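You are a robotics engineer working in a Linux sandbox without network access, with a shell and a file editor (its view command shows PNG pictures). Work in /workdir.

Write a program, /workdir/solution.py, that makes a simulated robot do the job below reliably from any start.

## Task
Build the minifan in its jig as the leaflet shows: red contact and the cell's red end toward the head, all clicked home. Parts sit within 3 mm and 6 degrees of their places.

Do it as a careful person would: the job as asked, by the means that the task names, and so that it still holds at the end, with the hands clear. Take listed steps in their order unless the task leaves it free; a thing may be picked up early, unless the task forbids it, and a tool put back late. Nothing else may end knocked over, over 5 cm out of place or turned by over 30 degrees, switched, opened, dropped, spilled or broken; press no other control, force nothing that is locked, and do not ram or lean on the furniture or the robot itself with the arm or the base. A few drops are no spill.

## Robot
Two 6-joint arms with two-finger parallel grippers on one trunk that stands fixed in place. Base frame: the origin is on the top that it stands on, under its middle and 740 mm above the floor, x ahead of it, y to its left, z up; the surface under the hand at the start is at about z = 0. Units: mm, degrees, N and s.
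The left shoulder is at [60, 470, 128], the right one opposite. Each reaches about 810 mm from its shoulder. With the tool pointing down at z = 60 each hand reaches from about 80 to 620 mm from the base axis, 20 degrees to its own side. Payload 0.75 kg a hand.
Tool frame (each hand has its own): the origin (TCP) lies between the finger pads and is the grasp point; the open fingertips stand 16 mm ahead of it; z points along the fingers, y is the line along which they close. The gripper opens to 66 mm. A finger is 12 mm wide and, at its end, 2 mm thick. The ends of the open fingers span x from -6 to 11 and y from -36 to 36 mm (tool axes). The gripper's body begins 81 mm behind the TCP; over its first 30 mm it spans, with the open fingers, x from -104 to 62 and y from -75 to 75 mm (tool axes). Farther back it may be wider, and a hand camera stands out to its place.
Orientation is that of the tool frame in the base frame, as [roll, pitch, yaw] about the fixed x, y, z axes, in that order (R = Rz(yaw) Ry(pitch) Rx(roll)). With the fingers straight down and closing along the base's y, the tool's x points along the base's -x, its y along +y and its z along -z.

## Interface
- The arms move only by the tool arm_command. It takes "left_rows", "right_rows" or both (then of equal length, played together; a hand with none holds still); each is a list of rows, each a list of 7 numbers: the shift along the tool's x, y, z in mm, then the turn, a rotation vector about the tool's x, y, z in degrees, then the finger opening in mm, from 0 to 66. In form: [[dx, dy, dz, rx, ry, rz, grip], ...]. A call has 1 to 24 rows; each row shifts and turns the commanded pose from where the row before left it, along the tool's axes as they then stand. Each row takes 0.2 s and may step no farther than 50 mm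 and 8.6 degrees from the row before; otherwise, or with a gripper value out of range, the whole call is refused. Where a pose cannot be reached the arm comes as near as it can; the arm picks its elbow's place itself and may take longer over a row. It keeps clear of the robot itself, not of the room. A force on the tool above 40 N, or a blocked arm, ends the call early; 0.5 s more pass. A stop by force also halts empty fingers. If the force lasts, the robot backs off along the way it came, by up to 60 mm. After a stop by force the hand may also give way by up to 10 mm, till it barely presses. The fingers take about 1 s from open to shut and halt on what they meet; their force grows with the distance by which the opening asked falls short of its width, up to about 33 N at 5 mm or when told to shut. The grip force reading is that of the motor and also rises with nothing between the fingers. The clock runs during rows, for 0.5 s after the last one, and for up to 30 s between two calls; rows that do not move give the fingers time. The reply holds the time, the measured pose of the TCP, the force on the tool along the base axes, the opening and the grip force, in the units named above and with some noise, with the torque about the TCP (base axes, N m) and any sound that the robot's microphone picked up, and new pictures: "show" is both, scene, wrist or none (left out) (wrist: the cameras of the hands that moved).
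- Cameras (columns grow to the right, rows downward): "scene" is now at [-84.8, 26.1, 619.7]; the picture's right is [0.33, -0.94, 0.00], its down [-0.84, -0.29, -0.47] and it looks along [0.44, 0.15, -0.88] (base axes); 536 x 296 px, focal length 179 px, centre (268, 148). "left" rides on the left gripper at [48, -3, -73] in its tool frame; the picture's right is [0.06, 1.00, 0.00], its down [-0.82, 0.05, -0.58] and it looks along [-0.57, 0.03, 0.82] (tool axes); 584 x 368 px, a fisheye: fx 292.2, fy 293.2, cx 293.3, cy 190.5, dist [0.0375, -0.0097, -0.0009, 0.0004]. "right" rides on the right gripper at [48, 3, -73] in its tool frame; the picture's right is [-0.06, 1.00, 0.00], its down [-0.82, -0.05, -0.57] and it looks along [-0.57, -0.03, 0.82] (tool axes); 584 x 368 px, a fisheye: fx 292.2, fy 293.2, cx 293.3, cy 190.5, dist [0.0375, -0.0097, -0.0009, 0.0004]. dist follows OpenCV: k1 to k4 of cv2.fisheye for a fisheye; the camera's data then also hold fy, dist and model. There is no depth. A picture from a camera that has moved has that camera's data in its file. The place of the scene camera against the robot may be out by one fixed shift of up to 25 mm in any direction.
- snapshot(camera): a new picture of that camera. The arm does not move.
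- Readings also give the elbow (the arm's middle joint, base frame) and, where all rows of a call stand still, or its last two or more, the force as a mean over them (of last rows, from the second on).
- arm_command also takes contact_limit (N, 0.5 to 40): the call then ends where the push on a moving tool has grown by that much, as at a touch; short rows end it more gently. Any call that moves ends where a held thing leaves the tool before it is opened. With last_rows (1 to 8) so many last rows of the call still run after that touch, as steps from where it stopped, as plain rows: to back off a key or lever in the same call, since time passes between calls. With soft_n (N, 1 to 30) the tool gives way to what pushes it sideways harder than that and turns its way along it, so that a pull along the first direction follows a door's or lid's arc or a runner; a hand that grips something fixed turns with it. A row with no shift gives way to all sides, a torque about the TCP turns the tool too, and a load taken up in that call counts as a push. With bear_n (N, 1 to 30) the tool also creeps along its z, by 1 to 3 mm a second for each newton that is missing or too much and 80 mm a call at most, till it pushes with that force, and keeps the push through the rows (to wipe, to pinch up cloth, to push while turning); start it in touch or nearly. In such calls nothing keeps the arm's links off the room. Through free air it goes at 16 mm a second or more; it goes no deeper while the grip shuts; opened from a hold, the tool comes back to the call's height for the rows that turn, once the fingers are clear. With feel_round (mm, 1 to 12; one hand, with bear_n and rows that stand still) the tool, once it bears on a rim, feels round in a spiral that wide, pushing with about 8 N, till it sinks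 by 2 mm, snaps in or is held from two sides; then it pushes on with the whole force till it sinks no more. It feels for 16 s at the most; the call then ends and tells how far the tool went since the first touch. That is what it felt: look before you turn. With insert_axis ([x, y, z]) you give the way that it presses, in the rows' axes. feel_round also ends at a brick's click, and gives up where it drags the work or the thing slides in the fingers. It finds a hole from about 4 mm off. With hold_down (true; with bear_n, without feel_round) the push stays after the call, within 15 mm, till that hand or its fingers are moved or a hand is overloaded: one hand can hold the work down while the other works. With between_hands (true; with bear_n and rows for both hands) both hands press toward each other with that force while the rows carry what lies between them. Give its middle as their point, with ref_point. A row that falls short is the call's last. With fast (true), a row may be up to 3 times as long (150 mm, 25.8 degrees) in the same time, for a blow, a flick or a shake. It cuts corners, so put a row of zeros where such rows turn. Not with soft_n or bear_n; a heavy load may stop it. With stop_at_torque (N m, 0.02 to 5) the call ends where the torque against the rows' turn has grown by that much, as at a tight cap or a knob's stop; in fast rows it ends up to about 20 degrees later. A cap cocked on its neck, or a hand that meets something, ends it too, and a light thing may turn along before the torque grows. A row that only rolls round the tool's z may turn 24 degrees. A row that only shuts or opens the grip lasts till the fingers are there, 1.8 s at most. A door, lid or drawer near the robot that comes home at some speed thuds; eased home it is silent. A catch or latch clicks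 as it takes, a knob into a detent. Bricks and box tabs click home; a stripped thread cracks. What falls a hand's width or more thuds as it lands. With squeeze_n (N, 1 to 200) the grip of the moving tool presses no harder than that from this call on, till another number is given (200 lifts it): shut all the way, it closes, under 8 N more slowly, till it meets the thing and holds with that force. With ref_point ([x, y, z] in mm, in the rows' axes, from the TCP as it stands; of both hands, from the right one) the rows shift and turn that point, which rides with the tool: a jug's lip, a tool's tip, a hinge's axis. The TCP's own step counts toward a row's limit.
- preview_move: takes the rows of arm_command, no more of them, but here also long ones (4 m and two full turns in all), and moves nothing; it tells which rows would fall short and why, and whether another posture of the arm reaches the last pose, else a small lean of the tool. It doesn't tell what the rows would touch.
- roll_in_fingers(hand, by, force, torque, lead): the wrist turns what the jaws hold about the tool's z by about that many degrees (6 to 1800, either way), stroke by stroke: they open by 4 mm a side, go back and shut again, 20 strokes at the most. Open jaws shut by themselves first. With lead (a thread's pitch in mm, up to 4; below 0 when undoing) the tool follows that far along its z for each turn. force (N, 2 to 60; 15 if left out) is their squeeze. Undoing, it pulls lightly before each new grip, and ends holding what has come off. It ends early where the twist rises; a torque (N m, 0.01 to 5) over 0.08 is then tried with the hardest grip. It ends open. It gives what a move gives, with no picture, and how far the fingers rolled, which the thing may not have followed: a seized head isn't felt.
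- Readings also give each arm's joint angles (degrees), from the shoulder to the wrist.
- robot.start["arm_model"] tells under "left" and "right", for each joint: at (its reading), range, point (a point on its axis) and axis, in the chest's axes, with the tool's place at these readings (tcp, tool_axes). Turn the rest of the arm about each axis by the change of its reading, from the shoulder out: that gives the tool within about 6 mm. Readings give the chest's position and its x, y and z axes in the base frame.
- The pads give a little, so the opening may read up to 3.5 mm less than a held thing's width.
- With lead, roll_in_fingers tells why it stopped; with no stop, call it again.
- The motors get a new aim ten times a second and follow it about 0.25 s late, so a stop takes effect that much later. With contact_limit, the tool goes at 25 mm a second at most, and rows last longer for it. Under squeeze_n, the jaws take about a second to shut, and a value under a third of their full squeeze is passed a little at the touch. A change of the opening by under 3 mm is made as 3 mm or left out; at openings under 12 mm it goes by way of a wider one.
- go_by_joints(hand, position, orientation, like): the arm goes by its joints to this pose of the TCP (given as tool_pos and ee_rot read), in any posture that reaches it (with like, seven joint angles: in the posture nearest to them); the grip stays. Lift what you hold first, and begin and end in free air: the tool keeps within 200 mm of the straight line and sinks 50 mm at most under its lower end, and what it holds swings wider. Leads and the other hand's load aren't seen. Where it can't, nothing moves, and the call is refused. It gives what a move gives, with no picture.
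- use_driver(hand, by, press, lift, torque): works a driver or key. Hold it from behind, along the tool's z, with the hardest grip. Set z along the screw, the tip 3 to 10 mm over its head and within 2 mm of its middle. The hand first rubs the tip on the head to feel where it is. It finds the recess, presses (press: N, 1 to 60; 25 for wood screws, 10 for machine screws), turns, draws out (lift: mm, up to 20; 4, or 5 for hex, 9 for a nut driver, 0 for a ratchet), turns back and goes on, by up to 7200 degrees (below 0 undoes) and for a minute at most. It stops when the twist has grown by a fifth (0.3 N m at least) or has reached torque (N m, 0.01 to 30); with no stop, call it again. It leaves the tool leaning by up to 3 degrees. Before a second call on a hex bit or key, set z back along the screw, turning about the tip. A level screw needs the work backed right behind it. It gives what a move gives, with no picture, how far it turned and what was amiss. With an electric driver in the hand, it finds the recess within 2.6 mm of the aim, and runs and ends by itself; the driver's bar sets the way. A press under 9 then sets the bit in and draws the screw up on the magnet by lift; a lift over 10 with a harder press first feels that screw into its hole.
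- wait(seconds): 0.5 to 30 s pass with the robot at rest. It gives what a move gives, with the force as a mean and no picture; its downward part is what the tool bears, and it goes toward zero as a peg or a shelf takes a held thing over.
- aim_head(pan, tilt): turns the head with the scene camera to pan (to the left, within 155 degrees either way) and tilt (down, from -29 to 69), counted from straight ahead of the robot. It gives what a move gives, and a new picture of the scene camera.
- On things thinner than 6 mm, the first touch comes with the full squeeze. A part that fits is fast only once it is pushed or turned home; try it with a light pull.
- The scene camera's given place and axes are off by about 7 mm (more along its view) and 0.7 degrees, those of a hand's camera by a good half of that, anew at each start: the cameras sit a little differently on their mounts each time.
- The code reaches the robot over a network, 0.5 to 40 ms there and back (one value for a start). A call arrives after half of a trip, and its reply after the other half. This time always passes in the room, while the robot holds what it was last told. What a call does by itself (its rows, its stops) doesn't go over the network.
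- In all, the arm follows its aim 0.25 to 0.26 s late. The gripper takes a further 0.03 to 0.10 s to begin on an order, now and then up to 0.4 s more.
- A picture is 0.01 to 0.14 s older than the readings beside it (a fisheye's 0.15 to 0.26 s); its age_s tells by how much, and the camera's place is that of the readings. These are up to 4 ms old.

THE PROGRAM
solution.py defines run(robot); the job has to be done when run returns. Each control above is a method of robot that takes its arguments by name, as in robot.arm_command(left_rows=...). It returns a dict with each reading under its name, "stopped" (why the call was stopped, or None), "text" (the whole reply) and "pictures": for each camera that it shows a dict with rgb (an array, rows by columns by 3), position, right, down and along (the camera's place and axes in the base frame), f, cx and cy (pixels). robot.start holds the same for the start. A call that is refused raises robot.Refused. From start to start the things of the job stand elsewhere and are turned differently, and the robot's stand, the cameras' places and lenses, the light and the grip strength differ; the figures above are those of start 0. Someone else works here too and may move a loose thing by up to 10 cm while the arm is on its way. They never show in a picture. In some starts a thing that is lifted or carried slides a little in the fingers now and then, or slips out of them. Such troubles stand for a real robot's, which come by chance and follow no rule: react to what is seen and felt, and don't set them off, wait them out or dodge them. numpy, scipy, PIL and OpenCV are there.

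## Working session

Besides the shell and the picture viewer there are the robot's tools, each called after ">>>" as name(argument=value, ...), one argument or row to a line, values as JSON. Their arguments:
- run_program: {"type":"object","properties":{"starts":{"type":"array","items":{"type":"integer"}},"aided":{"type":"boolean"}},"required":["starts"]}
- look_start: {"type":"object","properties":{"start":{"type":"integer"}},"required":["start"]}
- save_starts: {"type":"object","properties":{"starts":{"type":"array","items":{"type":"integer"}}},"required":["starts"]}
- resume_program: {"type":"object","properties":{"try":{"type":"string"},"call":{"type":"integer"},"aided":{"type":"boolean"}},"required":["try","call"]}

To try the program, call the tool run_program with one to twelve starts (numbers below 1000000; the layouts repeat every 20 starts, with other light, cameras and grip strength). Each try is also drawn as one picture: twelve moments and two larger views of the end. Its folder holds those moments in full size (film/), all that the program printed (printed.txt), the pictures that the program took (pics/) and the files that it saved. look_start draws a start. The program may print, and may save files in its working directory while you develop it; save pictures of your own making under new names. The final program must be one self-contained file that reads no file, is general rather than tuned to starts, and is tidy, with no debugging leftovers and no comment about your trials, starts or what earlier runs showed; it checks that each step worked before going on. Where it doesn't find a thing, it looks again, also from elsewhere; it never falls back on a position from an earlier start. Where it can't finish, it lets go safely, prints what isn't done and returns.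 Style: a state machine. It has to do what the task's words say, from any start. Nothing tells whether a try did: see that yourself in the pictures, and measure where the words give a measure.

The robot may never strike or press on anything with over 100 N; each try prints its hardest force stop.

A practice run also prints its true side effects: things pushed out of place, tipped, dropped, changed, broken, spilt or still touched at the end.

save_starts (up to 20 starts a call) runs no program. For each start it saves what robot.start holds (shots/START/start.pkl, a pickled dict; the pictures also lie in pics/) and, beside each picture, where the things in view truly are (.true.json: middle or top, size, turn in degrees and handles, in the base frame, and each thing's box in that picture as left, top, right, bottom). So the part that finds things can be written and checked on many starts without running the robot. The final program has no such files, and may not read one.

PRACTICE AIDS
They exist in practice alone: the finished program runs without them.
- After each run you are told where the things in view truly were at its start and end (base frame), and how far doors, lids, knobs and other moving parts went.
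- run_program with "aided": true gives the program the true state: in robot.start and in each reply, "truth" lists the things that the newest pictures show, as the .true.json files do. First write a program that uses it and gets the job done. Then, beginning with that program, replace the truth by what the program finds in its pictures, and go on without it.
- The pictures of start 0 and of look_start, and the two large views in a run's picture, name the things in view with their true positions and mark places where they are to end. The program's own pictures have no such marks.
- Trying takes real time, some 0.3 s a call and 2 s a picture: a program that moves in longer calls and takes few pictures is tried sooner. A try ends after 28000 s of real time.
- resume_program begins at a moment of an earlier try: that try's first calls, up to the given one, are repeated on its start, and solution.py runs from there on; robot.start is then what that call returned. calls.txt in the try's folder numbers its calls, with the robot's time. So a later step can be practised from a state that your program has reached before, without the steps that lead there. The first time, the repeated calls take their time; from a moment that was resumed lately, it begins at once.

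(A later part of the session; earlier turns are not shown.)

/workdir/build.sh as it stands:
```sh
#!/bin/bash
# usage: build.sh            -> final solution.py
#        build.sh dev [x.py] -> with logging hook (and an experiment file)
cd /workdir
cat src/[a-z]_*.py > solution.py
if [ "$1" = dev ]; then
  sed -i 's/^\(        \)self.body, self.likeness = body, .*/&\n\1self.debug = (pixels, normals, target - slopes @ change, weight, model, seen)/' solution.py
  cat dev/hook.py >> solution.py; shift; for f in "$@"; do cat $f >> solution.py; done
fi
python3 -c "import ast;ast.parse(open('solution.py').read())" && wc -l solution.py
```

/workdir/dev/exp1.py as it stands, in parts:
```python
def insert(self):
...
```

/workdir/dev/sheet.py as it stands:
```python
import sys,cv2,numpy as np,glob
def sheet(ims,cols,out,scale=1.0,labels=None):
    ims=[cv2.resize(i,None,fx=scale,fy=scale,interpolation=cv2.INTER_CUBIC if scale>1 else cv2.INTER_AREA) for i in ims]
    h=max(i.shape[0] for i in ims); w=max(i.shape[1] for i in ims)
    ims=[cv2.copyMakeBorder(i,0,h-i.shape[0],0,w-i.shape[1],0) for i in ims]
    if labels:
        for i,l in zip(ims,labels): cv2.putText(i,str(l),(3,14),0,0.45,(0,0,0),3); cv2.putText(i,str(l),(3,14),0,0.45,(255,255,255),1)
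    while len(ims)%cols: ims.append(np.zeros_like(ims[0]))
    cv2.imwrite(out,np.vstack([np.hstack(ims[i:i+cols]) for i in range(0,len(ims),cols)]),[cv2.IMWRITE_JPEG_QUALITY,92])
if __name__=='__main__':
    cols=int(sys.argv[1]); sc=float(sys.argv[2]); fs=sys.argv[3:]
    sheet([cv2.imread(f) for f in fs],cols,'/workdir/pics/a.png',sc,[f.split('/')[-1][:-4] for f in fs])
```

>>> run_program(
  starts=[100,101,102,103,104,105,106,107,108,109,110,111],
)

```text
start 100: the program ran to its end; ended at 623 s after 531 calls; force stops 0; side effects: none; picture: runs/017_start100/film.png
truly, at the start (base frame, mm): small motor middle [360.0, 195.0, 34.0], turned -90.0 degrees; circuit board middle [275.0, 195.0, 29.0], turned -90.0 degrees; red contact plate middle [330.0, -50.0, 30.0], turned -90.0 degrees; black contact plate middle [330.0, -130.0, 30.0], turned -90.0 degrees; battery cell middle [445.0, -230.0, 30.0], turned -90.0 degrees; strap eye middle [310.0, -220.0, 28.0], turned -90.0 degrees; motor clamp middle [350.0, 275.0, 29.0], turned -90.0 degrees; fan rotor middle [463.0, 228.0, 29.0], turned -90.0 degrees; fan grille middle [453.0, 365.0, 40.0], turned -90.0 degrees; grille centre cap middle [335.0, 360.0, 27.0], turned -90.0 degrees; push button middle [270.0, 275.0, 27.0], turned -90.0 degrees; switch cover middle [470.0, -45.0, 31.0], turned -90.0 degrees; battery lid middle [447.0, -137.0, 31.0], turned -90.0 degrees; minifan shell middle [384.0, 75.0, 29.0], turned -90.0 degrees; minifan jig board middle [375.0, 75.0, 14.0], turned -90.0 degrees; minifan leaflet middle [646.0, 78.0, 133.0], turned -90.0 degrees
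truly, at the end (base frame, mm): red contact plate middle [357.0, 75.0, 32.0], turned -90.0 degrees; black contact plate middle [287.0, 76.0, 32.0], turned -90.0 degrees; battery cell middle [322.0, 76.0, 33.0], turned -90.0 degrees; strap eye middle [267.0, 75.0, 30.0], turned -90.0 degrees; motor clamp middle [447.0, 75.0, 31.0], turned -91.0 degrees; fan rotor middle [447.0, 73.0, 48.0], turned -90.0 degrees; fan grille middle [447.0, 75.0, 50.0], turned -90.0 degrees; grille centre cap middle [447.0, 75.0, 65.0], turned -90.0 degrees; push button middle [379.0, 76.0, 43.0], turned -90.0 degrees; switch cover middle [379.0, 75.0, 35.0], turned -90.0 degrees; battery lid middle [316.0, 75.0, 35.0], turned -90.0 degrees; folded yellow t-shirt middle [315.0, -472.0, 31.0], turned -89.0 degrees; folded yellow t-shirt middle [325.0, -468.0, 10.0], turned -91.0 degrees; minifan shell middle [384.0, 75.0, 29.0], turned -90.0 degrees; minifan jig board middle [375.0, 75.0, 14.0], turned -90.0 degrees; yellow t-shirt middle [610.0, -466.0, 28.0], its own corners (two of the hem, then the upper outer ends) [[547.0, -448.0, 2.0], [576.0, -535.0, 2.0], [606.0, -562.0, 1.0], [566.0, -384.0, 1.0]], the middle of its top edge [710.0, -487.0, 2.0], 20% lying open
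Setback: the motor clamp is not between the fingers.
The minifan is built.

start 101: the program ran to its end; ended at 594 s after 512 calls; force stops 0; side effects: none; picture: runs/017_start101/film.png
truly, at the start (base frame, mm): small motor middle [360.0, 195.0, 34.0], turned -90.0 degrees; circuit board middle [275.0, 195.0, 29.0], turned -90.0 degrees; red contact plate middle [330.0, -50.0, 30.0], turned -90.0 degrees; black contact plate middle [330.0, -130.0, 30.0], turned -90.0 degrees; battery cell middle [445.0, -230.0, 30.0], turned -90.0 degrees; strap eye middle [310.0, -220.0, 28.0], turned -90.0 degrees; motor clamp middle [350.0, 275.0, 29.0], turned -90.0 degrees; fan rotor middle [463.0, 228.0, 29.0], turned -90.0 degrees; fan grille middle [453.0, 365.0, 40.0], turned -90.0 degrees; grille centre cap middle [335.0, 360.0, 27.0], turned -90.0 degrees; push button middle [270.0, 275.0, 27.0], turned -90.0 degrees; switch cover middle [470.0, -45.0, 31.0], turned -90.0 degrees; battery lid middle [447.0, -137.0, 31.0], turned -90.0 degrees; minifan shell middle [384.0, 75.0, 29.0], turned -90.0 degrees; minifan jig board middle [375.0, 75.0, 14.0], turned -90.0 degrees; minifan leaflet middle [640.0, 57.0, 133.0], turned -90.0 degrees
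truly, at the end (base frame, mm): red contact plate middle [357.0, 76.0, 32.0], turned -90.0 degrees; black contact plate middle [287.0, 76.0, 32.0], turned -90.0 degrees; battery cell middle [322.0, 75.0, 32.0], turned -90.0 degrees; strap eye middle [267.0, 75.0, 30.0], turned -90.0 degrees; motor clamp middle [447.0, 75.0, 31.0], turned -90.0 degrees; fan rotor middle [448.0, 73.0, 48.0], turned -90.0 degrees; fan grille middle [447.0, 75.0, 50.0], turned -90.0 degrees; grille centre cap middle [447.0, 75.0, 65.0], turned -90.0 degrees; push button middle [379.0, 76.0, 43.0], turned -91.0 degrees; switch cover middle [379.0, 75.0, 35.0], turned -90.0 degrees; battery lid middle [317.0, 75.0, 35.0], turned -90.0 degrees; folded yellow t-shirt middle [315.0, -472.0, 31.0], turned -89.0 degrees; folded yellow t-shirt middle [325.0, -468.0, 10.0], turned -91.0 degrees; minifan shell middle [384.0, 75.0, 29.0], turned -90.0 degrees; minifan jig board middle [375.0, 75.0, 14.0], turned -90.0 degrees; yellow t-shirt middle [610.0, -466.0, 28.0], its own corners (two of the hem, then the upper outer ends) [[547.0, -448.0, 2.0], [576.0, -535.0, 2.0], [606.0, -562.0, 1.0], [566.0, -384.0, 1.0]], the middle of its top edge [710.0, -487.0, 2.0], 20% lying open
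The minifan is built.

start 102: the program ran to its end; ended at 688 s after 518 calls; force stops 0; side effects: none; picture: runs/017_start102/film.png
truly, at the start (base frame, mm): small motor middle [360.0, 145.0, 34.0], turned -90.0 degrees; circuit board middle [275.0, 145.0, 29.0], turned -90.0 degrees; red contact plate middle [330.0, -100.0, 30.0], turned -90.0 degrees; black contact plate middle [330.0, -180.0, 30.0], turned -90.0 degrees; battery cell middle [445.0, -280.0, 30.0], turned -90.0 degrees; strap eye middle [310.0, -270.0, 28.0], turned -90.0 degrees; motor clamp middle [350.0, 225.0, 29.0], turned -90.0 degrees; fan rotor middle [463.0, 178.0, 29.0], turned -90.0 degrees; fan grille middle [453.0, 315.0, 40.0], turned -90.0 degrees; grille centre cap middle [335.0, 310.0, 27.0], turned -90.0 degrees; push button middle [270.0, 225.0, 27.0], turned -90.0 degrees; switch cover middle [470.0, -95.0, 31.0], turned -90.0 degrees; battery lid middle [447.0, -187.0, 31.0], turned -90.0 degrees; minifan shell middle [384.0, 25.0, 29.0], turned -90.0 degrees; minifan jig board middle [375.0, 25.0, 14.0], turned -90.0 degrees; minifan leaflet middle [640.0, 25.0, 133.0], turned -90.0 degrees
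truly, at the end (base frame, mm): circuit board middle [379.0, 26.0, 34.0], turned -89.0 degrees; red contact plate middle [357.0, 26.0, 32.0], turned -91.0 degrees; black contact plate middle [287.0, 25.0, 32.0], turned -89.0 degrees; battery cell middle [322.0, 25.0, 32.0], turned -90.0 degrees; strap eye middle [310.0, -270.0, 28.0], turned -90.0 degrees; motor clamp middle [447.0, 26.0, 31.0], turned -90.0 degrees; fan rotor middle [447.0, 24.0, 48.0], turned -90.0 degrees; fan grille middle [447.0, 26.0, 50.0], turned -90.0 degrees; grille centre cap middle [447.0, 26.0, 65.0], turned -91.0 degrees; push button middle [379.0, 26.0, 43.0], turned -90.0 degrees; switch cover middle [379.0, 25.0, 35.0], turned -90.0 degrees; battery lid middle [447.0, -187.0, 31.0], turned -90.0 degrees; folded yellow t-shirt middle [315.0, -522.0, 31.0], turned -89.0 degrees; folded yellow t-shirt middle [325.0, -518.0, 10.0], turned -91.0 degrees
Setback: the cell seems to be out of reach.
Setback: the strap eye is not between the fingers.
Setback: the strap eye is not where it was.
Setback: the strap eye is not where it was.
Setback: the strap eye is not between the fingers.
Setback: the strap eye is not between the fingers.
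Setback: the strap eye is not where it was.
Setback: the strap eye is not where it was.
Setback: the strap eye is not where it was.
Setback: the strap eye is not where it was.
Setback: the strap eye is not where it was.
Setback: the strap eye is not between the fingers.
Not fitted: strap eye, battery lid.

start 103: the program ran to its end; ended at 653 s after 559 calls; force stops 0; side effects: none; picture: runs/017_start103/film.png
truly, at the start (base frame, mm): small motor middle [360.0, 195.0, 34.0], turned -90.0 degrees; circuit board middle [275.0, 195.0, 29.0], turned -90.0 degrees; red contact plate middle [330.0, -50.0, 30.0], turned -90.0 degrees; black contact plate middle [330.0, -130.0, 30.0], turned -90.0 degrees; battery cell middle [445.0, -230.0, 30.0], turned -90.0 degrees; strap eye middle [310.0, -220.0, 28.0], turned -90.0 degrees; motor clamp middle [350.0, 275.0, 29.0], turned -90.0 degrees; fan rotor middle [463.0, 228.0, 29.0], turned -90.0 degrees; fan grille middle [453.0, 365.0, 40.0], turned -90.0 degrees; grille centre cap middle [335.0, 360.0, 27.0], turned -90.0 degrees; push button middle [270.0, 275.0, 27.0], turned -90.0 degrees; switch cover middle [470.0, -45.0, 31.0], turned -90.0 degrees; battery lid middle [447.0, -137.0, 31.0], turned -90.0 degrees; minifan shell middle [384.0, 75.0, 29.0], turned -90.0 degrees; minifan jig board middle [375.0, 75.0, 14.0], turned -90.0 degrees; minifan leaflet middle [640.0, 75.0, 133.0], turned -90.0 degrees
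truly, at the end (base frame, mm): red contact plate middle [357.0, 75.0, 32.0], turned -91.0 degrees; black contact plate middle [287.0, 75.0, 32.0], turned -90.0 degrees; battery cell middle [322.0, 75.0, 33.0], turned -90.0 degrees; strap eye middle [267.0, 74.0, 30.0], turned -90.0 degrees; motor clamp middle [447.0, 75.0, 31.0], turned -90.0 degrees; fan rotor middle [447.0, 72.0, 48.0], turned -90.0 degrees; fan grille middle [447.0, 75.0, 50.0], turned -90.0 degrees; grille centre cap middle [447.0, 75.0, 65.0], turned -90.0 degrees; push button middle [379.0, 75.0, 43.0], turned -90.0 degrees; switch cover middle [379.0, 75.0, 35.0], turned -91.0 degrees; battery lid middle [316.0, 75.0, 35.0], turned -90.0 degrees; folded yellow t-shirt middle [315.0, -472.0, 31.0], turned -89.0 degrees; folded yellow t-shirt middle [325.0, -468.0, 10.0], turned -91.0 degrees; minifan shell middle [384.0, 75.0, 29.0], turned -90.0 degrees; minifan jig board middle [375.0, 75.0, 14.0], turned -90.0 degrees; yellow t-shirt middle [610.0, -466.0, 28.0], its own corners (two of the hem, then the upper outer ends) [[547.0, -448.0, 2.0], [576.0, -535.0, 2.0], [606.0, -562.0, 1.0], [566.0, -384.0, 1.0]], the middle of its top edge [710.0, -487.0, 2.0], 20% lying open
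Setback: the button does not go in.
The minifan is built.

start 104: the program ran to its end; ended at 580 s after 521 calls; force stops 0; side effects: none; picture: runs/017_start104/film.png
truly, at the start (base frame, mm): small motor middle [360.0, 145.0, 34.0], turned -90.0 degrees; circuit board middle [275.0, 145.0, 29.0], turned -90.0 degrees; red contact plate middle [330.0, -100.0, 30.0], turned -90.0 degrees; black contact plate middle [330.0, -180.0, 30.0], turned -90.0 degrees; battery cell middle [445.0, -280.0, 30.0], turned -90.0 degrees; strap eye middle [310.0, -270.0, 28.0], turned -90.0 degrees; motor clamp middle [350.0, 225.0, 29.0], turned -90.0 degrees; fan rotor middle [463.0, 178.0, 29.0], turned -90.0 degrees; fan grille middle [453.0, 315.0, 40.0], turned -90.0 degrees; grille centre cap middle [335.0, 310.0, 27.0], turned -90.0 degrees; push button middle [270.0, 225.0, 27.0], turned -90.0 degrees; switch cover middle [470.0, -95.0, 31.0], turned -90.0 degrees; battery lid middle [447.0, -187.0, 31.0], turned -90.0 degrees; minifan shell middle [384.0, 25.0, 29.0], turned -90.0 degrees; minifan jig board middle [375.0, 25.0, 14.0], turned -90.0 degrees; minifan leaflet middle [640.0, 25.0, 133.0], turned -90.0 degrees
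truly, at the end (base frame, mm): circuit board middle [379.0, 24.0, 34.0], turned -89.0 degrees; red contact plate middle [357.0, 25.0, 32.0], turned -90.0 degrees; black contact plate middle [287.0, 25.0, 32.0], turned -90.0 degrees; battery cell middle [322.0, 24.0, 33.0], turned -90.0 degrees; strap eye middle [266.0, 25.0, 30.0], turned -90.0 degrees; motor clamp middle [447.0, 25.0, 31.0], turned -90.0 degrees; fan rotor middle [447.0, 22.0, 48.0], turned -90.0 degrees; fan grille middle [447.0, 25.0, 50.0], turned -89.0 degrees; grille centre cap middle [447.0, 25.0, 65.0], turned -89.0 degrees; push button middle [379.0, 24.0, 43.0], turned -90.0 degrees; switch cover middle [379.0, 25.0, 35.0], turned -90.0 degrees; battery lid middle [316.0, 25.0, 35.0], turned -90.0 degrees; folded yellow t-shirt middle [315.0, -522.0, 31.0], turned -89.0 degrees; folded yellow t-shirt middle [325.0, -518.0, 10.0], turned -91.0 degrees
Setback: the circuit board does not go in.
Setback: the battery lid does not go in.
The minifan is built.

start 105: the program ran to its end; ended at 651 s after 582 calls; force stops 0; side effects: none; picture: runs/017_start105/film.png
truly, at the start (base frame, mm): small motor middle [360.0, 195.0, 34.0], turned -90.0 degrees; circuit board middle [275.0, 195.0, 29.0], turned -90.0 degrees; red contact plate middle [330.0, -50.0, 30.0], turned -90.0 degrees; black contact plate middle [330.0, -130.0, 30.0], turned -90.0 degrees; battery cell middle [445.0, -230.0, 30.0], turned -90.0 degrees; strap eye middle [310.0, -220.0, 28.0], turned -90.0 degrees; motor clamp middle [350.0, 275.0, 29.0], turned -90.0 degrees; fan rotor middle [463.0, 228.0, 29.0], turned -90.0 degrees; fan grille middle [453.0, 365.0, 40.0], turned -90.0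 degrees; grille centre cap middle [335.0, 360.0, 27.0], turned -90.0 degrees; push button middle [270.0, 275.0, 27.0], turned -90.0 degrees; switch cover middle [470.0, -45.0, 31.0], turned -90.0 degrees; battery lid middle [447.0, -137.0, 31.0], turned -90.0 degrees; minifan shell middle [384.0, 75.0, 29.0], turned -90.0 degrees; minifan jig board middle [375.0, 75.0, 14.0], turned -90.0 degrees; minifan leaflet middle [640.0, 75.0, 133.0], turned -90.0 degrees
truly, at the end (base frame, mm): red contact plate middle [357.0, 75.0, 32.0], turned -91.0 degrees; black contact plate middle [287.0, 74.0, 32.0], turned -90.0 degrees; battery cell middle [322.0, 74.0, 33.0], turned -90.0 degrees; strap eye middle [266.0, 74.0, 30.0], turned -90.0 degrees; motor clamp middle [446.0, 75.0, 31.0], turned -90.0 degrees; fan rotor middle [447.0, 73.0, 48.0], turned -90.0 degrees; fan grille middle [446.0, 75.0, 50.0], turned -90.0 degrees; grille centre cap middle [446.0, 75.0, 65.0], turned -90.0 degrees; push button middle [378.0, 75.0, 43.0], turned -90.0 degrees; switch cover middle [378.0, 75.0, 35.0], turned -90.0 degrees; battery lid middle [316.0, 75.0, 35.0], turned -90.0 degrees; folded yellow t-shirt middle [315.0, -472.0, 31.0], turned -89.0 degrees; folded yellow t-shirt middle [325.0, -468.0, 10.0], turned -91.0 degrees; minifan shell middle [383.0, 75.0, 29.0], turned -90.0 degrees; minifan jig board middle [375.0, 75.0, 14.0], turned -90.0 degrees; yellow t-shirt middle [610.0, -466.0, 28.0], its own corners (two of the hem, then the upper outer ends) [[547.0, -448.0, 2.0], [576.0, -535.0, 2.0], [606.0, -562.0, 1.0], [566.0, -384.0, 1.0]], the middle of its top edge [710.0, -487.0, 2.0], 20% lying open
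Setback: the battery lid does not go in.
Setback: the battery lid does not go in.
The minifan is built.

start 106: the program ran to its end; ended at 729 s after 579 calls; force stops 0; side effects: none; picture: runs/017_start106/film.png
truly, at the start (base frame, mm): small motor middle [360.0, 145.0, 34.0], turned -90.0 degrees; circuit board middle [275.0, 145.0, 29.0], turned -90.0 degrees; red contact plate middle [330.0, -100.0, 30.0], turned -90.0 degrees; black contact plate middle [330.0, -180.0, 30.0], turned -90.0 degrees; battery cell middle [445.0, -280.0, 30.0], turned -90.0 degrees; strap eye middle [310.0, -270.0, 28.0], turned -90.0 degrees; motor clamp middle [350.0, 225.0, 29.0], turned -90.0 degrees; fan rotor middle [463.0, 178.0, 29.0], turned -90.0 degrees; fan grille middle [453.0, 315.0, 40.0], turned -90.0 degrees; grille centre cap middle [335.0, 310.0, 27.0], turned -90.0 degrees; push button middle [270.0, 225.0, 27.0], turned -90.0 degrees; switch cover middle [470.0, -95.0, 31.0], turned -90.0 degrees; battery lid middle [447.0, -187.0, 31.0], turned -90.0 degrees; minifan shell middle [384.0, 25.0, 29.0], turned -90.0 degrees; minifan jig board middle [375.0, 25.0, 14.0], turned -90.0 degrees; minifan leaflet middle [640.0, 25.0, 133.0], turned -90.0 degrees
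truly, at the end (base frame, mm): red contact plate middle [357.0, 25.0, 32.0], turned -91.0 degrees; black contact plate middle [288.0, 25.0, 32.0], turned -90.0 degrees; battery cell middle [322.0, 25.0, 33.0], turned -90.0 degrees; strap eye middle [267.0, 25.0, 30.0], turned -90.0 degrees; motor clamp middle [447.0, 25.0, 31.0], turned -90.0 degrees; fan rotor middle [447.0, 22.0, 48.0], turned -90.0 degrees; fan grille middle [447.0, 25.0, 50.0], turned -90.0 degrees; grille centre cap middle [447.0, 25.0, 65.0], turned -91.0 degrees; push button middle [379.0, 25.0, 43.0], turned -90.0 degrees; switch cover middle [379.0, 25.0, 35.0], turned -90.0 degrees; battery lid middle [316.0, 25.0, 35.0], turned -90.0 degrees; folded yellow t-shirt middle [315.0, -522.0, 31.0], turned -89.0 degrees; folded yellow t-shirt middle [325.0, -518.0, 10.0], turned -91.0 degrees
Setback: the strap eye is not between the fingers.
Setback: the strap eye is not between the fingers.
Setback: the strap eye is not between the fingers.
Setback: the strap eye is not between the fingers.
Setback: the strap eye is not between the fingers.
Setback: the strap eye is not between the fingers.
Setback: the strap eye is not between the fingers.
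Setback: the strap eye is not between the fingers.
The minifan is built.

start 107: the program ran to its end; ended at 691 s after 569 calls; force stops 0; side effects: none; picture: runs/017_start107/film.png
truly, at the start (base frame, mm): small motor middle [360.0, 195.0, 34.0], turned -90.0 degrees; circuit board middle [275.0, 195.0, 29.0], turned -90.0 degrees; red contact plate middle [330.0, -50.0, 30.0], turned -90.0 degrees; black contact plate middle [330.0, -130.0, 30.0], turned -90.0 degrees; battery cell middle [445.0, -230.0, 30.0], turned -90.0 degrees; strap eye middle [310.0, -220.0, 28.0], turned -90.0 degrees; motor clamp middle [350.0, 275.0, 29.0], turned -90.0 degrees; fan rotor middle [463.0, 228.0, 29.0], turned -90.0 degrees; fan grille middle [453.0, 365.0, 40.0], turned -90.0 degrees; grille centre cap middle [335.0, 360.0, 27.0], turned -90.0 degrees; push button middle [270.0, 275.0, 27.0], turned -90.0 degrees; switch cover middle [470.0, -45.0, 31.0], turned -90.0 degrees; battery lid middle [447.0, -137.0, 31.0], turned -90.0 degrees; minifan shell middle [384.0, 75.0, 29.0], turned -90.0 degrees; minifan jig board middle [375.0, 75.0, 14.0], turned -90.0 degrees; minifan leaflet middle [640.0, 75.0, 133.0], turned -90.0 degrees
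truly, at the end (base frame, mm): circuit board middle [379.0, 75.0, 34.0], turned -90.0 degrees; red contact plate middle [357.0, 76.0, 32.0], turned -90.0 degrees; black contact plate middle [287.0, 76.0, 32.0], turned -90.0 degrees; battery cell middle [323.0, 76.0, 32.0], turned -90.0 degrees; strap eye middle [267.0, 75.0, 30.0], turned -90.0 degrees; motor clamp middle [447.0, 76.0, 31.0], turned -90.0 degrees; fan rotor middle [447.0, 73.0, 48.0], turned -90.0 degrees; fan grille middle [447.0, 76.0, 50.0], turned -90.0 degrees; grille centre cap middle [447.0, 76.0, 65.0], turned -90.0 degrees; push button middle [379.0, 75.0, 43.0], turned -90.0 degrees; switch cover middle [379.0, 75.0, 35.0], turned -90.0 degrees; battery lid middle [316.0, 75.0, 35.0], turned -90.0 degrees; folded yellow t-shirt middle [315.0, -472.0, 31.0], turned -89.0 degrees; folded yellow t-shirt middle [325.0, -468.0, 10.0], turned -91.0 degrees; minifan shell middle [384.0, 75.0, 29.0], turned -90.0 degrees; minifan jig board middle [375.0, 75.0, 14.0], turned -90.0 degrees
Setback: the cell seems to be out of reach.
The minifan is built.

start 108: the program ran to its end; ended at 697 s after 637 calls; force stops 0; side effects: none; picture: runs/017_start108/film.png
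truly, at the start (base frame, mm): small motor middle [360.0, 195.0, 34.0], turned -90.0 degrees; circuit board middle [275.0, 195.0, 29.0], turned -90.0 degrees; red contact plate middle [330.0, -50.0, 30.0], turned -90.0 degrees; black contact plate middle [330.0, -130.0, 30.0], turned -90.0 degrees; battery cell middle [445.0, -230.0, 30.0], turned -90.0 degrees; strap eye middle [310.0, -220.0, 28.0], turned -90.0 degrees; motor clamp middle [350.0, 275.0, 29.0], turned -90.0 degrees; fan rotor middle [463.0, 228.0, 29.0], turned -90.0 degrees; fan grille middle [453.0, 365.0, 40.0], turned -90.0 degrees; grille centre cap middle [335.0, 360.0, 27.0], turned -90.0 degrees; push button middle [270.0, 275.0, 27.0], turned -90.0 degrees; switch cover middle [470.0, -45.0, 31.0], turned -90.0 degrees; battery lid middle [447.0, -137.0, 31.0], turned -90.0 degrees; minifan shell middle [384.0, 75.0, 29.0], turned -90.0 degrees; minifan jig board middle [375.0, 75.0, 14.0], turned -90.0 degrees; minifan leaflet middle [640.0, 75.0, 133.0], turned -90.0 degrees
truly, at the end (base frame, mm): circuit board middle [378.0, 75.0, 34.0], turned -91.0 degrees; red contact plate middle [357.0, 75.0, 32.0], turned -90.0 degrees; black contact plate middle [287.0, 75.0, 32.0], turned -90.0 degrees; strap eye middle [266.0, 75.0, 30.0], turned -90.0 degrees; motor clamp middle [446.0, 75.0, 31.0], turned -90.0 degrees; fan rotor middle [447.0, 73.0, 48.0], turned -90.0 degrees; fan grille middle [446.0, 75.0, 50.0], turned -89.0 degrees; grille centre cap middle [446.0, 75.0, 65.0], turned -89.0 degrees; push button middle [378.0, 75.0, 43.0], turned -89.0 degrees; switch cover middle [378.0, 75.0, 35.0], turned -90.0 degrees; battery lid middle [315.0, 75.0, 35.0], turned -90.0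 degrees; folded yellow t-shirt middle [315.0, -472.0, 31.0], turned -89.0 degrees; folded yellow t-shirt middle [325.0, -468.0, 10.0], turned -91.0 degrees; minifan shell middle [383.0, 75.0, 29.0], turned -90.0 degrees; minifan jig board middle [375.0, 75.0, 14.0], turned -90.0 degrees; yellow t-shirt middle [610.0, -466.0, 28.0], its own corners (two of the hem, then the upper outer ends) [[547.0, -448.0, 2.0], [576.0, -535.0, 2.0], [606.0, -562.0, 1.0], [566.0, -383.0, 1.0]], the middle of its top edge [710.0, -487.0, 2.0], 20% lying open
Setback: the red contact does not go in.
Setback: the red contact does not go in.
Setback: the red contact does not go in.
Setback: the black contact does not go in.
The minifan is built.

start 109: the program ran to its end; ended at 614 s after 526 calls; force stops 0; side effects: none; picture: runs/017_start109/film.png
truly, at the start (base frame, mm): small motor middle [360.0, 195.0, 34.0], turned -90.0 degrees; circuit board middle [275.0, 195.0, 29.0], turned -90.0 degrees; red contact plate middle [330.0, -50.0, 30.0], turned -90.0 degrees; black contact plate middle [330.0, -130.0, 30.0], turned -90.0 degrees; battery cell middle [445.0, -230.0, 30.0], turned -90.0 degrees; strap eye middle [310.0, -220.0, 28.0], turned -90.0 degrees; motor clamp middle [350.0, 275.0, 29.0], turned -90.0 degrees; fan rotor middle [463.0, 228.0, 29.0], turned -90.0 degrees; fan grille middle [453.0, 365.0, 40.0], turned -90.0 degrees; grille centre cap middle [335.0, 360.0, 27.0], turned -90.0 degrees; push button middle [270.0, 275.0, 27.0], turned -90.0 degrees; switch cover middle [470.0, -45.0, 31.0], turned -90.0 degrees; battery lid middle [447.0, -137.0, 31.0], turned -90.0 degrees; minifan shell middle [384.0, 75.0, 29.0],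 turned -90.0 degrees; minifan jig board middle [375.0, 75.0, 14.0], turned -90.0 degrees; minifan leaflet middle [640.0, 75.0, 133.0], turned -90.0 degrees
truly, at the end (base frame, mm): red contact plate middle [357.0, 75.0, 32.0], turned -90.0 degrees; black contact plate middle [287.0, 75.0, 32.0], turned -90.0 degrees; battery cell middle [322.0, 75.0, 33.0], turned -90.0 degrees; strap eye middle [266.0, 75.0, 30.0], turned -90.0 degrees; motor clamp middle [446.0, 75.0, 31.0], turned -90.0 degrees; fan rotor middle [446.0, 73.0, 48.0], turned -90.0 degrees; fan grille middle [446.0, 75.0, 50.0], turned -90.0 degrees; grille centre cap middle [446.0, 75.0, 65.0], turned -90.0 degrees; push button middle [379.0, 75.0, 43.0], turned -91.0 degrees; switch cover middle [378.0, 75.0, 35.0], turned -90.0 degrees; battery lid middle [315.0, 75.0, 35.0], turned -90.0 degrees; folded yellow t-shirt middle [315.0, -472.0, 31.0], turned -89.0 degrees; folded yellow t-shirt middle [325.0, -468.0, 10.0], turned -91.0 degrees; minifan shell middle [383.0, 75.0, 29.0], turned -90.0 degrees; minifan jig board middle [375.0, 75.0, 14.0], turned -90.0 degrees; yellow t-shirt middle [610.0, -466.0, 28.0], its own corners (two of the hem, then the upper outer ends) [[547.0, -448.0, 2.0], [576.0, -535.0, 2.0], [606.0, -562.0, 1.0], [566.0, -383.0, 1.0]], the middle of its top edge [710.0, -487.0, 2.0], 20% lying open
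Setback: the circuit board does not go in.
The minifan is built.

start 110: the program ran to its end; ended at 648 s after 570 calls; force stops 0; side effects: none; picture: runs/017_start110/film.png
truly, at the start (base frame, mm): small motor middle [360.0, 195.0, 34.0], turned -90.0 degrees; circuit board middle [275.0, 195.0, 29.0], turned -90.0 degrees; red contact plate middle [330.0, -50.0, 30.0], turned -90.0 degrees; black contact plate middle [330.0, -130.0, 30.0], turned -90.0 degrees; battery cell middle [445.0, -230.0, 30.0], turned -90.0 degrees; strap eye middle [310.0, -220.0, 28.0], turned -90.0 degrees; motor clamp middle [350.0, 275.0, 29.0], turned -90.0 degrees; fan rotor middle [463.0, 228.0, 29.0], turned -90.0 degrees; fan grille middle [453.0, 365.0, 40.0], turned -90.0 degrees; grille centre cap middle [335.0, 360.0, 27.0], turned -90.0 degrees; push button middle [270.0, 275.0, 27.0], turned -90.0 degrees; switch cover middle [470.0, -45.0, 31.0], turned -90.0 degrees; battery lid middle [447.0, -137.0, 31.0], turned -90.0 degrees; minifan shell middle [384.0, 75.0, 29.0], turned -90.0 degrees; minifan jig board middle [375.0, 75.0, 14.0], turned -90.0 degrees; minifan leaflet middle [640.0, 75.0, 133.0], turned -90.0 degrees
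truly, at the end (base frame, mm): red contact plate middle [358.0, 75.0, 32.0], turned -90.0 degrees; black contact plate middle [288.0, 75.0, 32.0], turned -90.0 degrees; battery cell middle [323.0, 75.0, 32.0], turned -90.0 degrees; strap eye middle [267.0, 75.0, 30.0], turned -90.0 degrees; motor clamp middle [447.0, 75.0, 31.0], turned -91.0 degrees; fan rotor middle [447.0, 73.0, 48.0], turned -90.0 degrees; fan grille middle [447.0, 75.0, 50.0], turned -90.0 degrees; grille centre cap middle [447.0, 75.0, 65.0], turned -90.0 degrees; push button middle [379.0, 75.0, 43.0], turned -91.0 degrees; switch cover middle [379.0, 75.0, 35.0], turned -90.0 degrees; battery lid middle [316.0, 75.0, 35.0], turned -90.0 degrees; folded yellow t-shirt middle [315.0, -472.0, 31.0], turned -89.0 degrees; folded yellow t-shirt middle [325.0, -468.0, 10.0], turned -91.0 degrees; minifan shell middle [384.0, 75.0, 29.0], turned -90.0 degrees; minifan jig board middle [375.0, 75.0, 14.0], turned -90.0 degrees; yellow t-shirt middle [610.0, -466.0, 28.0], its own corners (two of the hem, then the upper outer ends) [[547.0, -448.0, 2.0], [576.0, -535.0, 2.0], [606.0, -562.0, 1.0], [566.0, -383.0, 1.0]], the middle of its top edge [710.0, -487.0, 2.0], 20% lying open
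Setback: the circuit board does not go in.
Setback: the circuit board does not go in.
The minifan is built.

start 111: the program ran to its end; ended at 631 s after 533 calls; force stops 0; side effects: none; picture: runs/017_start111/film.png
truly, at the start (base frame, mm): small motor middle [360.0, 195.0, 34.0], turned -90.0 degrees; circuit board middle [275.0, 195.0, 29.0], turned -90.0 degrees; red contact plate middle [330.0, -50.0, 30.0], turned -90.0 degrees; black contact plate middle [330.0, -130.0, 30.0], turned -90.0 degrees; battery cell middle [445.0, -230.0, 30.0], turned -90.0 degrees; strap eye middle [310.0, -220.0, 28.0], turned -90.0 degrees; motor clamp middle [350.0, 275.0, 29.0], turned -90.0 degrees; fan rotor middle [463.0, 228.0, 29.0], turned -90.0 degrees; fan grille middle [453.0, 365.0, 40.0], turned -90.0 degrees; grille centre cap middle [335.0, 360.0, 27.0], turned -90.0 degrees; push button middle [270.0, 275.0, 27.0], turned -90.0 degrees; switch cover middle [470.0, -45.0, 31.0], turned -90.0 degrees; battery lid middle [447.0, -137.0, 31.0], turned -90.0 degrees; minifan shell middle [384.0, 75.0, 29.0], turned -90.0 degrees; minifan jig board middle [375.0, 75.0, 14.0], turned -90.0 degrees; minifan leaflet middle [640.0, 75.0, 133.0], turned -90.0 degrees
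truly, at the end (base frame, mm): circuit board middle [379.0, 75.0, 34.0], turned -90.0 degrees; red contact plate middle [357.0, 75.0, 32.0], turned -90.0 degrees; black contact plate middle [287.0, 75.0, 32.0], turned -90.0 degrees; strap eye middle [266.0, 75.0, 30.0], turned -90.0 degrees; motor clamp middle [447.0, 75.0, 31.0], turned -90.0 degrees; fan rotor middle [447.0, 73.0, 48.0], turned -90.0 degrees; fan grille middle [447.0, 75.0, 50.0], turned -90.0 degrees; grille centre cap middle [447.0, 75.0, 65.0], turned -90.0 degrees; push button middle [379.0, 75.0, 43.0], turned -91.0 degrees; switch cover middle [379.0, 75.0, 35.0], turned -90.0 degrees; battery lid middle [316.0, 75.0, 35.0], turned -90.0 degrees; folded yellow t-shirt middle [315.0, -472.0, 31.0], turned -89.0 degrees; folded yellow t-shirt middle [325.0, -468.0, 10.0], turned -91.0 degrees; minifan shell middle [384.0, 75.0, 29.0], turned -90.0 degrees; minifan jig board middle [375.0, 75.0, 14.0], turned -90.0 degrees; yellow t-shirt middle [610.0, -466.0, 28.0], its own corners (two of the hem, then the upper outer ends) [[547.0, -448.0, 2.0], [576.0, -535.0, 2.0], [606.0, -562.0, 1.0], [566.0, -383.0, 1.0]], the middle of its top edge [710.0, -487.0, 2.0], 20% lying open
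Setback: the red contact does not go in.
The minifan is built.
```

```bash
cd /workdir; ls runs/017_start102 runs/017_start102/pics | tail -60 | tr '\n' ' '; cat dev/cmp.py dev/replay.py dev/vs.py
```

```text
442_right.json 442_right.png 444_right.json 444_right.png 451_right.json 451_right.png 455_right.json 455_right.png 474_right.json 474_right.png 478_right.json 478_right.png 480_right.json 480_right.png 485_right.json 485_right.png 488_right.json 488_right.png 493_right.json 493_right.png 496_right.json 496_right.png 500_right.json 500_right.png 503_right.json 503_right.png 506_right.json 506_right.png 511_right.json 511_right.png 514_right.json 514_right.png 516_right.json 516_right.png 522_right.json 522_right.png 525_right.json 525_right.png 529_right.json 529_right.png 532_right.json 532_right.png 537_right.json 537_right.png 540_right.json 540_right.png 544_right.json 544_right.png 547_right.json 547_right.png 552_right.json 552_right.png 555_right.json 555_right.png 559_right.json 559_right.png 562_right.json 562_right.png 564_right.json 564_right.png # cmp.py half_w half_h zoom run:call ...   real vs model crops round the part
from replay import *
import sys
from sheet import sheet
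ims=[];names=[]; W,H,Z=map(int,sys.argv[1:4]); runs={}
for a in sys.argv[4:]:
    run,call=a.split(':'); R=runs.setdefault(run,Run(run)); view,v=R.view(int(call))
    part=PART[v['part']]
    s=view.measure(part,v['place'],v['doubt'],[PART[k] for k in v['fitted']],v['held'],v['stages'])
    d=FITS[-1].drawing
    m=colour_in(d,view.rgb.astype(np.float32)).astype(np.uint8)
    ys,xs=np.nonzero(d.body==0); cy,cx=max(int(ys.mean()),H),max(int(xs.mean()),W)
    c=lambda i:cv2.resize(i[cy-H:cy+H,cx-W:cx+W,::-1],None,fx=Z,fy=Z,interpolation=cv2.INTER_CUBIC)
    o=overlay(FITS[-1],Z,(cx-W,cy-H,cx+W,cy+H))
    ims.append(np.vstack([c(view.rgb),c(m),o])); names.append('%s %.2f'%(a,s.share))
sheet(ims,len(ims),'/workdir/pics/a.png',1,names)
from lib import *
import json,os
class Run:
    def __init__(s,run):
        s.dir=f'/workdir/runs/{run}'; s.log,s.views,s.start=pickle.load(open(s.dir+'/log.pkl','rb'))
        files=sorted(int(os.path.basename(f).split('_')[0]) for f in glob.glob(s.dir+'/pics/*t.png')); files=[f for f in files if f]
        s.num=dict(zip([i+1 for i,l in enumerate(s.log) if l[1].get('show')],files)); s.num[0]=0
        s.start['pictures']={k:s.pic(0,k) for k in ('left','right')}
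        s.arms={k:Arm(Still(s.start),k) for k in ('left','right')}
    def pic(s,call,side):
        f=f'{s.dir}/pics/{s.num[call]:03d}_{side}'; p=json.load(open(f+'.json')); p['rgb']=cv2.imread(f+'.png')[:,:,::-1].copy(); return p
    def view(s,v):
        if isinstance(v,int): v=[w for w in s.views if w['call']==v][-1]
        arm=s.arms[v['side']]; arm.q=v['q']; arm.gap=v['gap']; arm.camera=v['camera']
        arm.calibration=Calibration(arm.chain,v['jig']); arm.calibration.state=v['state'].copy(); arm.calibration.cover=v['cover'].copy()
        view=View.__new__(View); view.arm=arm; view.places={PART[k]:T for k,T in v['places'].items()}; view.rgb=s.pic(v['call'],v['side'])['rgb']; view.lens=arm.lenses[1]
        return view,v
    def truth(s,call):
        return {t['name']:t for t in s.log[call-1][2].get('truth',[])}
import sys,cv2; from sheet import sheet
run=sys.argv[1]; crop=sys.argv[2]; ids=sys.argv[3:]
ims=[cv2.imread(f'/workdir/runs/{run}/v{int(i):04d}.jpg') for i in ids]
if crop=='c': ims=[i[150:600,350:850] for i in ims]; cols=3; sc=1
elif crop=='z': ims=[i[300:560,450:730] for i in ims]; cols=3; sc=1.7
else: cols=2; sc=0.65
sheet(ims,cols,'/workdir/pics/a.png',sc,ids)
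```

View /workdir/runs/017_start102/film.png

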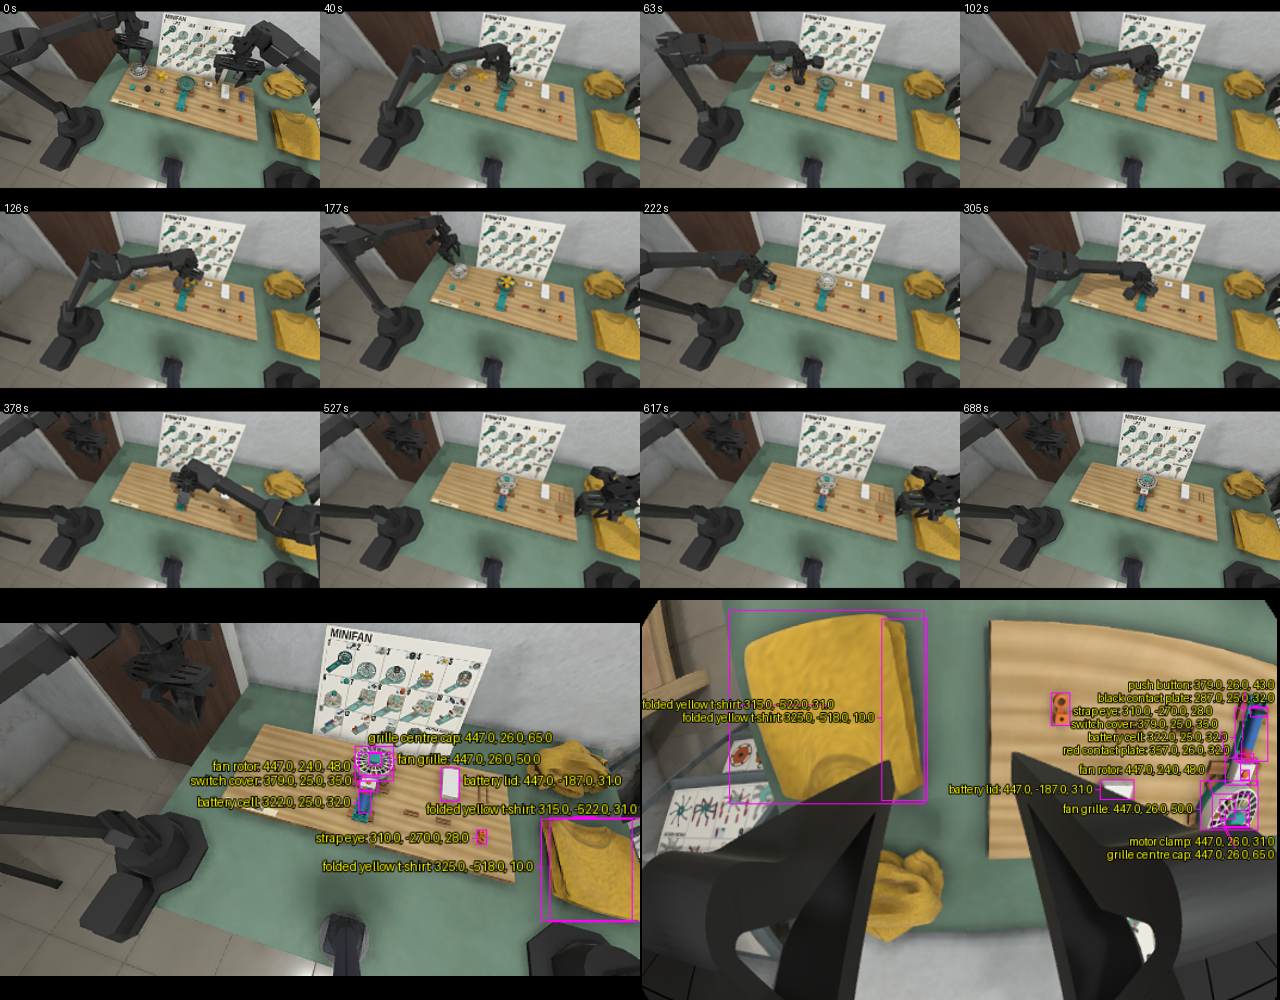

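```bash
cd /workdir && cat dev/sheet.py | head -30; python3 - <<'EOF'
import sys; sys.path.insert(0,'dev')
import cv2
from sheet import sheet
ids=[474,478,480,485,488,493,496,500,503]
sheet([cv2.imread(f'runs/017_start102/pics/{i}_right.png') for i in ids],3,'pics/a.png',0.85,[str(i) for i in ids])
EOF
```

```text
import sys,cv2,numpy as np,glob
def sheet(ims,cols,out,scale=1.0,labels=None):
    ims=[cv2.resize(i,None,fx=scale,fy=scale,interpolation=cv2.INTER_CUBIC if scale>1 else cv2.INTER_AREA) for i in ims]
    h=max(i.shape[0] for i in ims); w=max(i.shape[1] for i in ims)
    ims=[cv2.copyMakeBorder(i,0,h-i.shape[0],0,w-i.shape[1],0) for i in ims]
    if labels:
        for i,l in zip(ims,labels): cv2.putText(i,str(l),(3,14),0,0.45,(0,0,0),3); cv2.putText(i,str(l),(3,14),0,0.45,(255,255,255),1)
    while len(ims)%cols: ims.append(np.zeros_like(ims[0]))
    cv2.imwrite(out,np.vstack([np.hstack(ims[i:i+cols]) for i in range(0,len(ims),cols)]),[cv2.IMWRITE_JPEG_QUALITY,92])
if __name__=='__main__':
    cols=int(sys.argv[1]); sc=float(sys.argv[2]); fs=sys.argv[3:]
    sheet([cv2.imread(f) for f in fs],cols,'/workdir/pics/a.png',sc,[f.split('/')[-1][:-4] for f in fs])
```

View /workdir/pics/a.png

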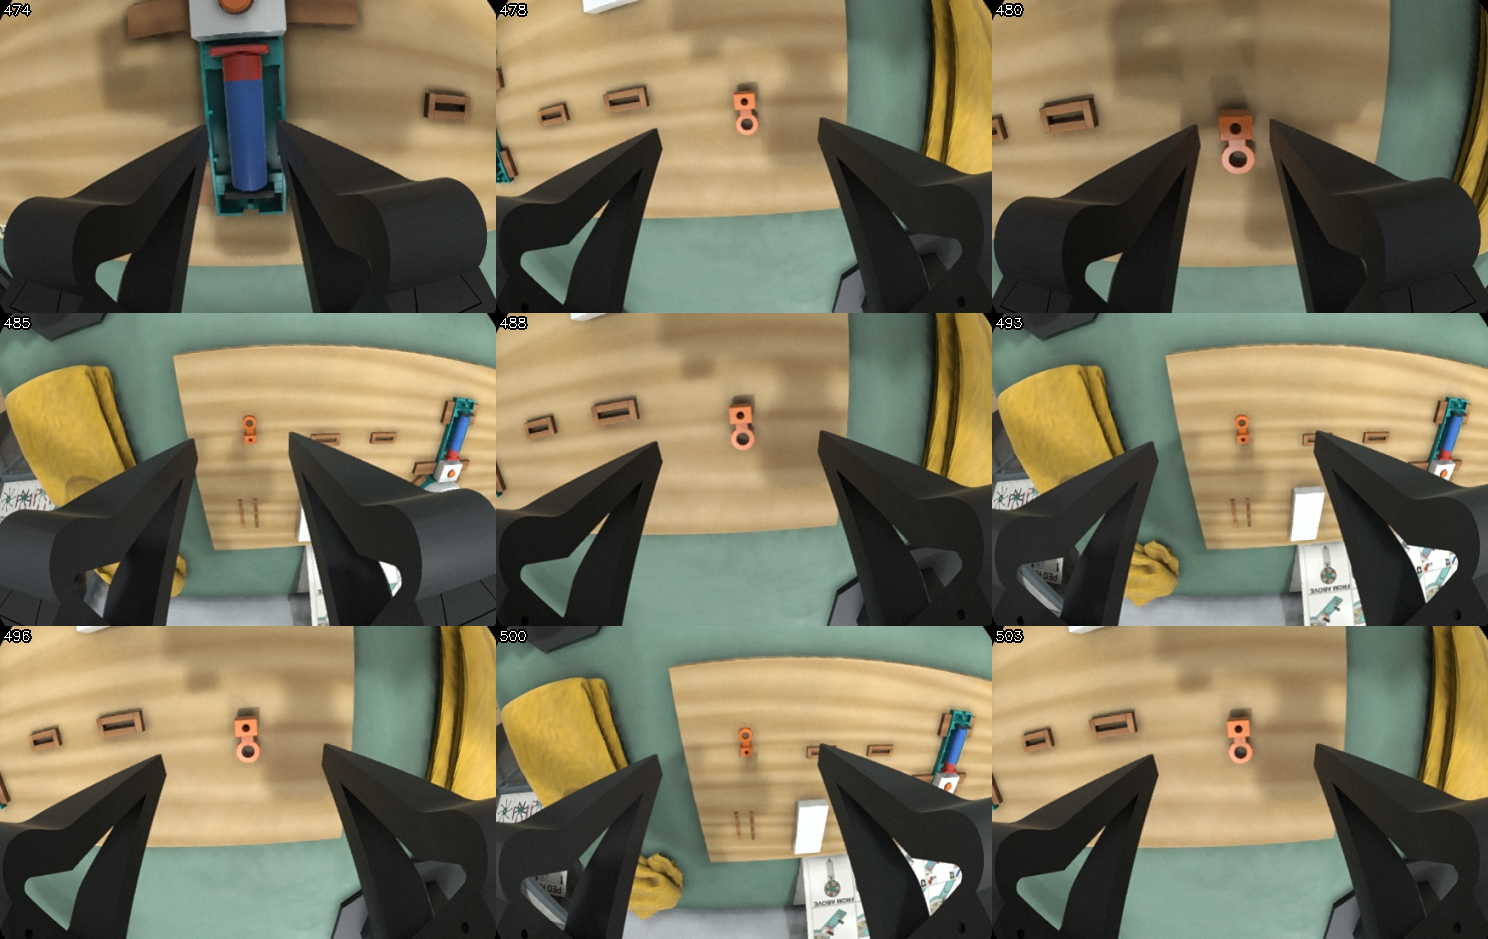

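```bash
cd /workdir && ./build.sh dev
```

```text
1582 solution.py
```

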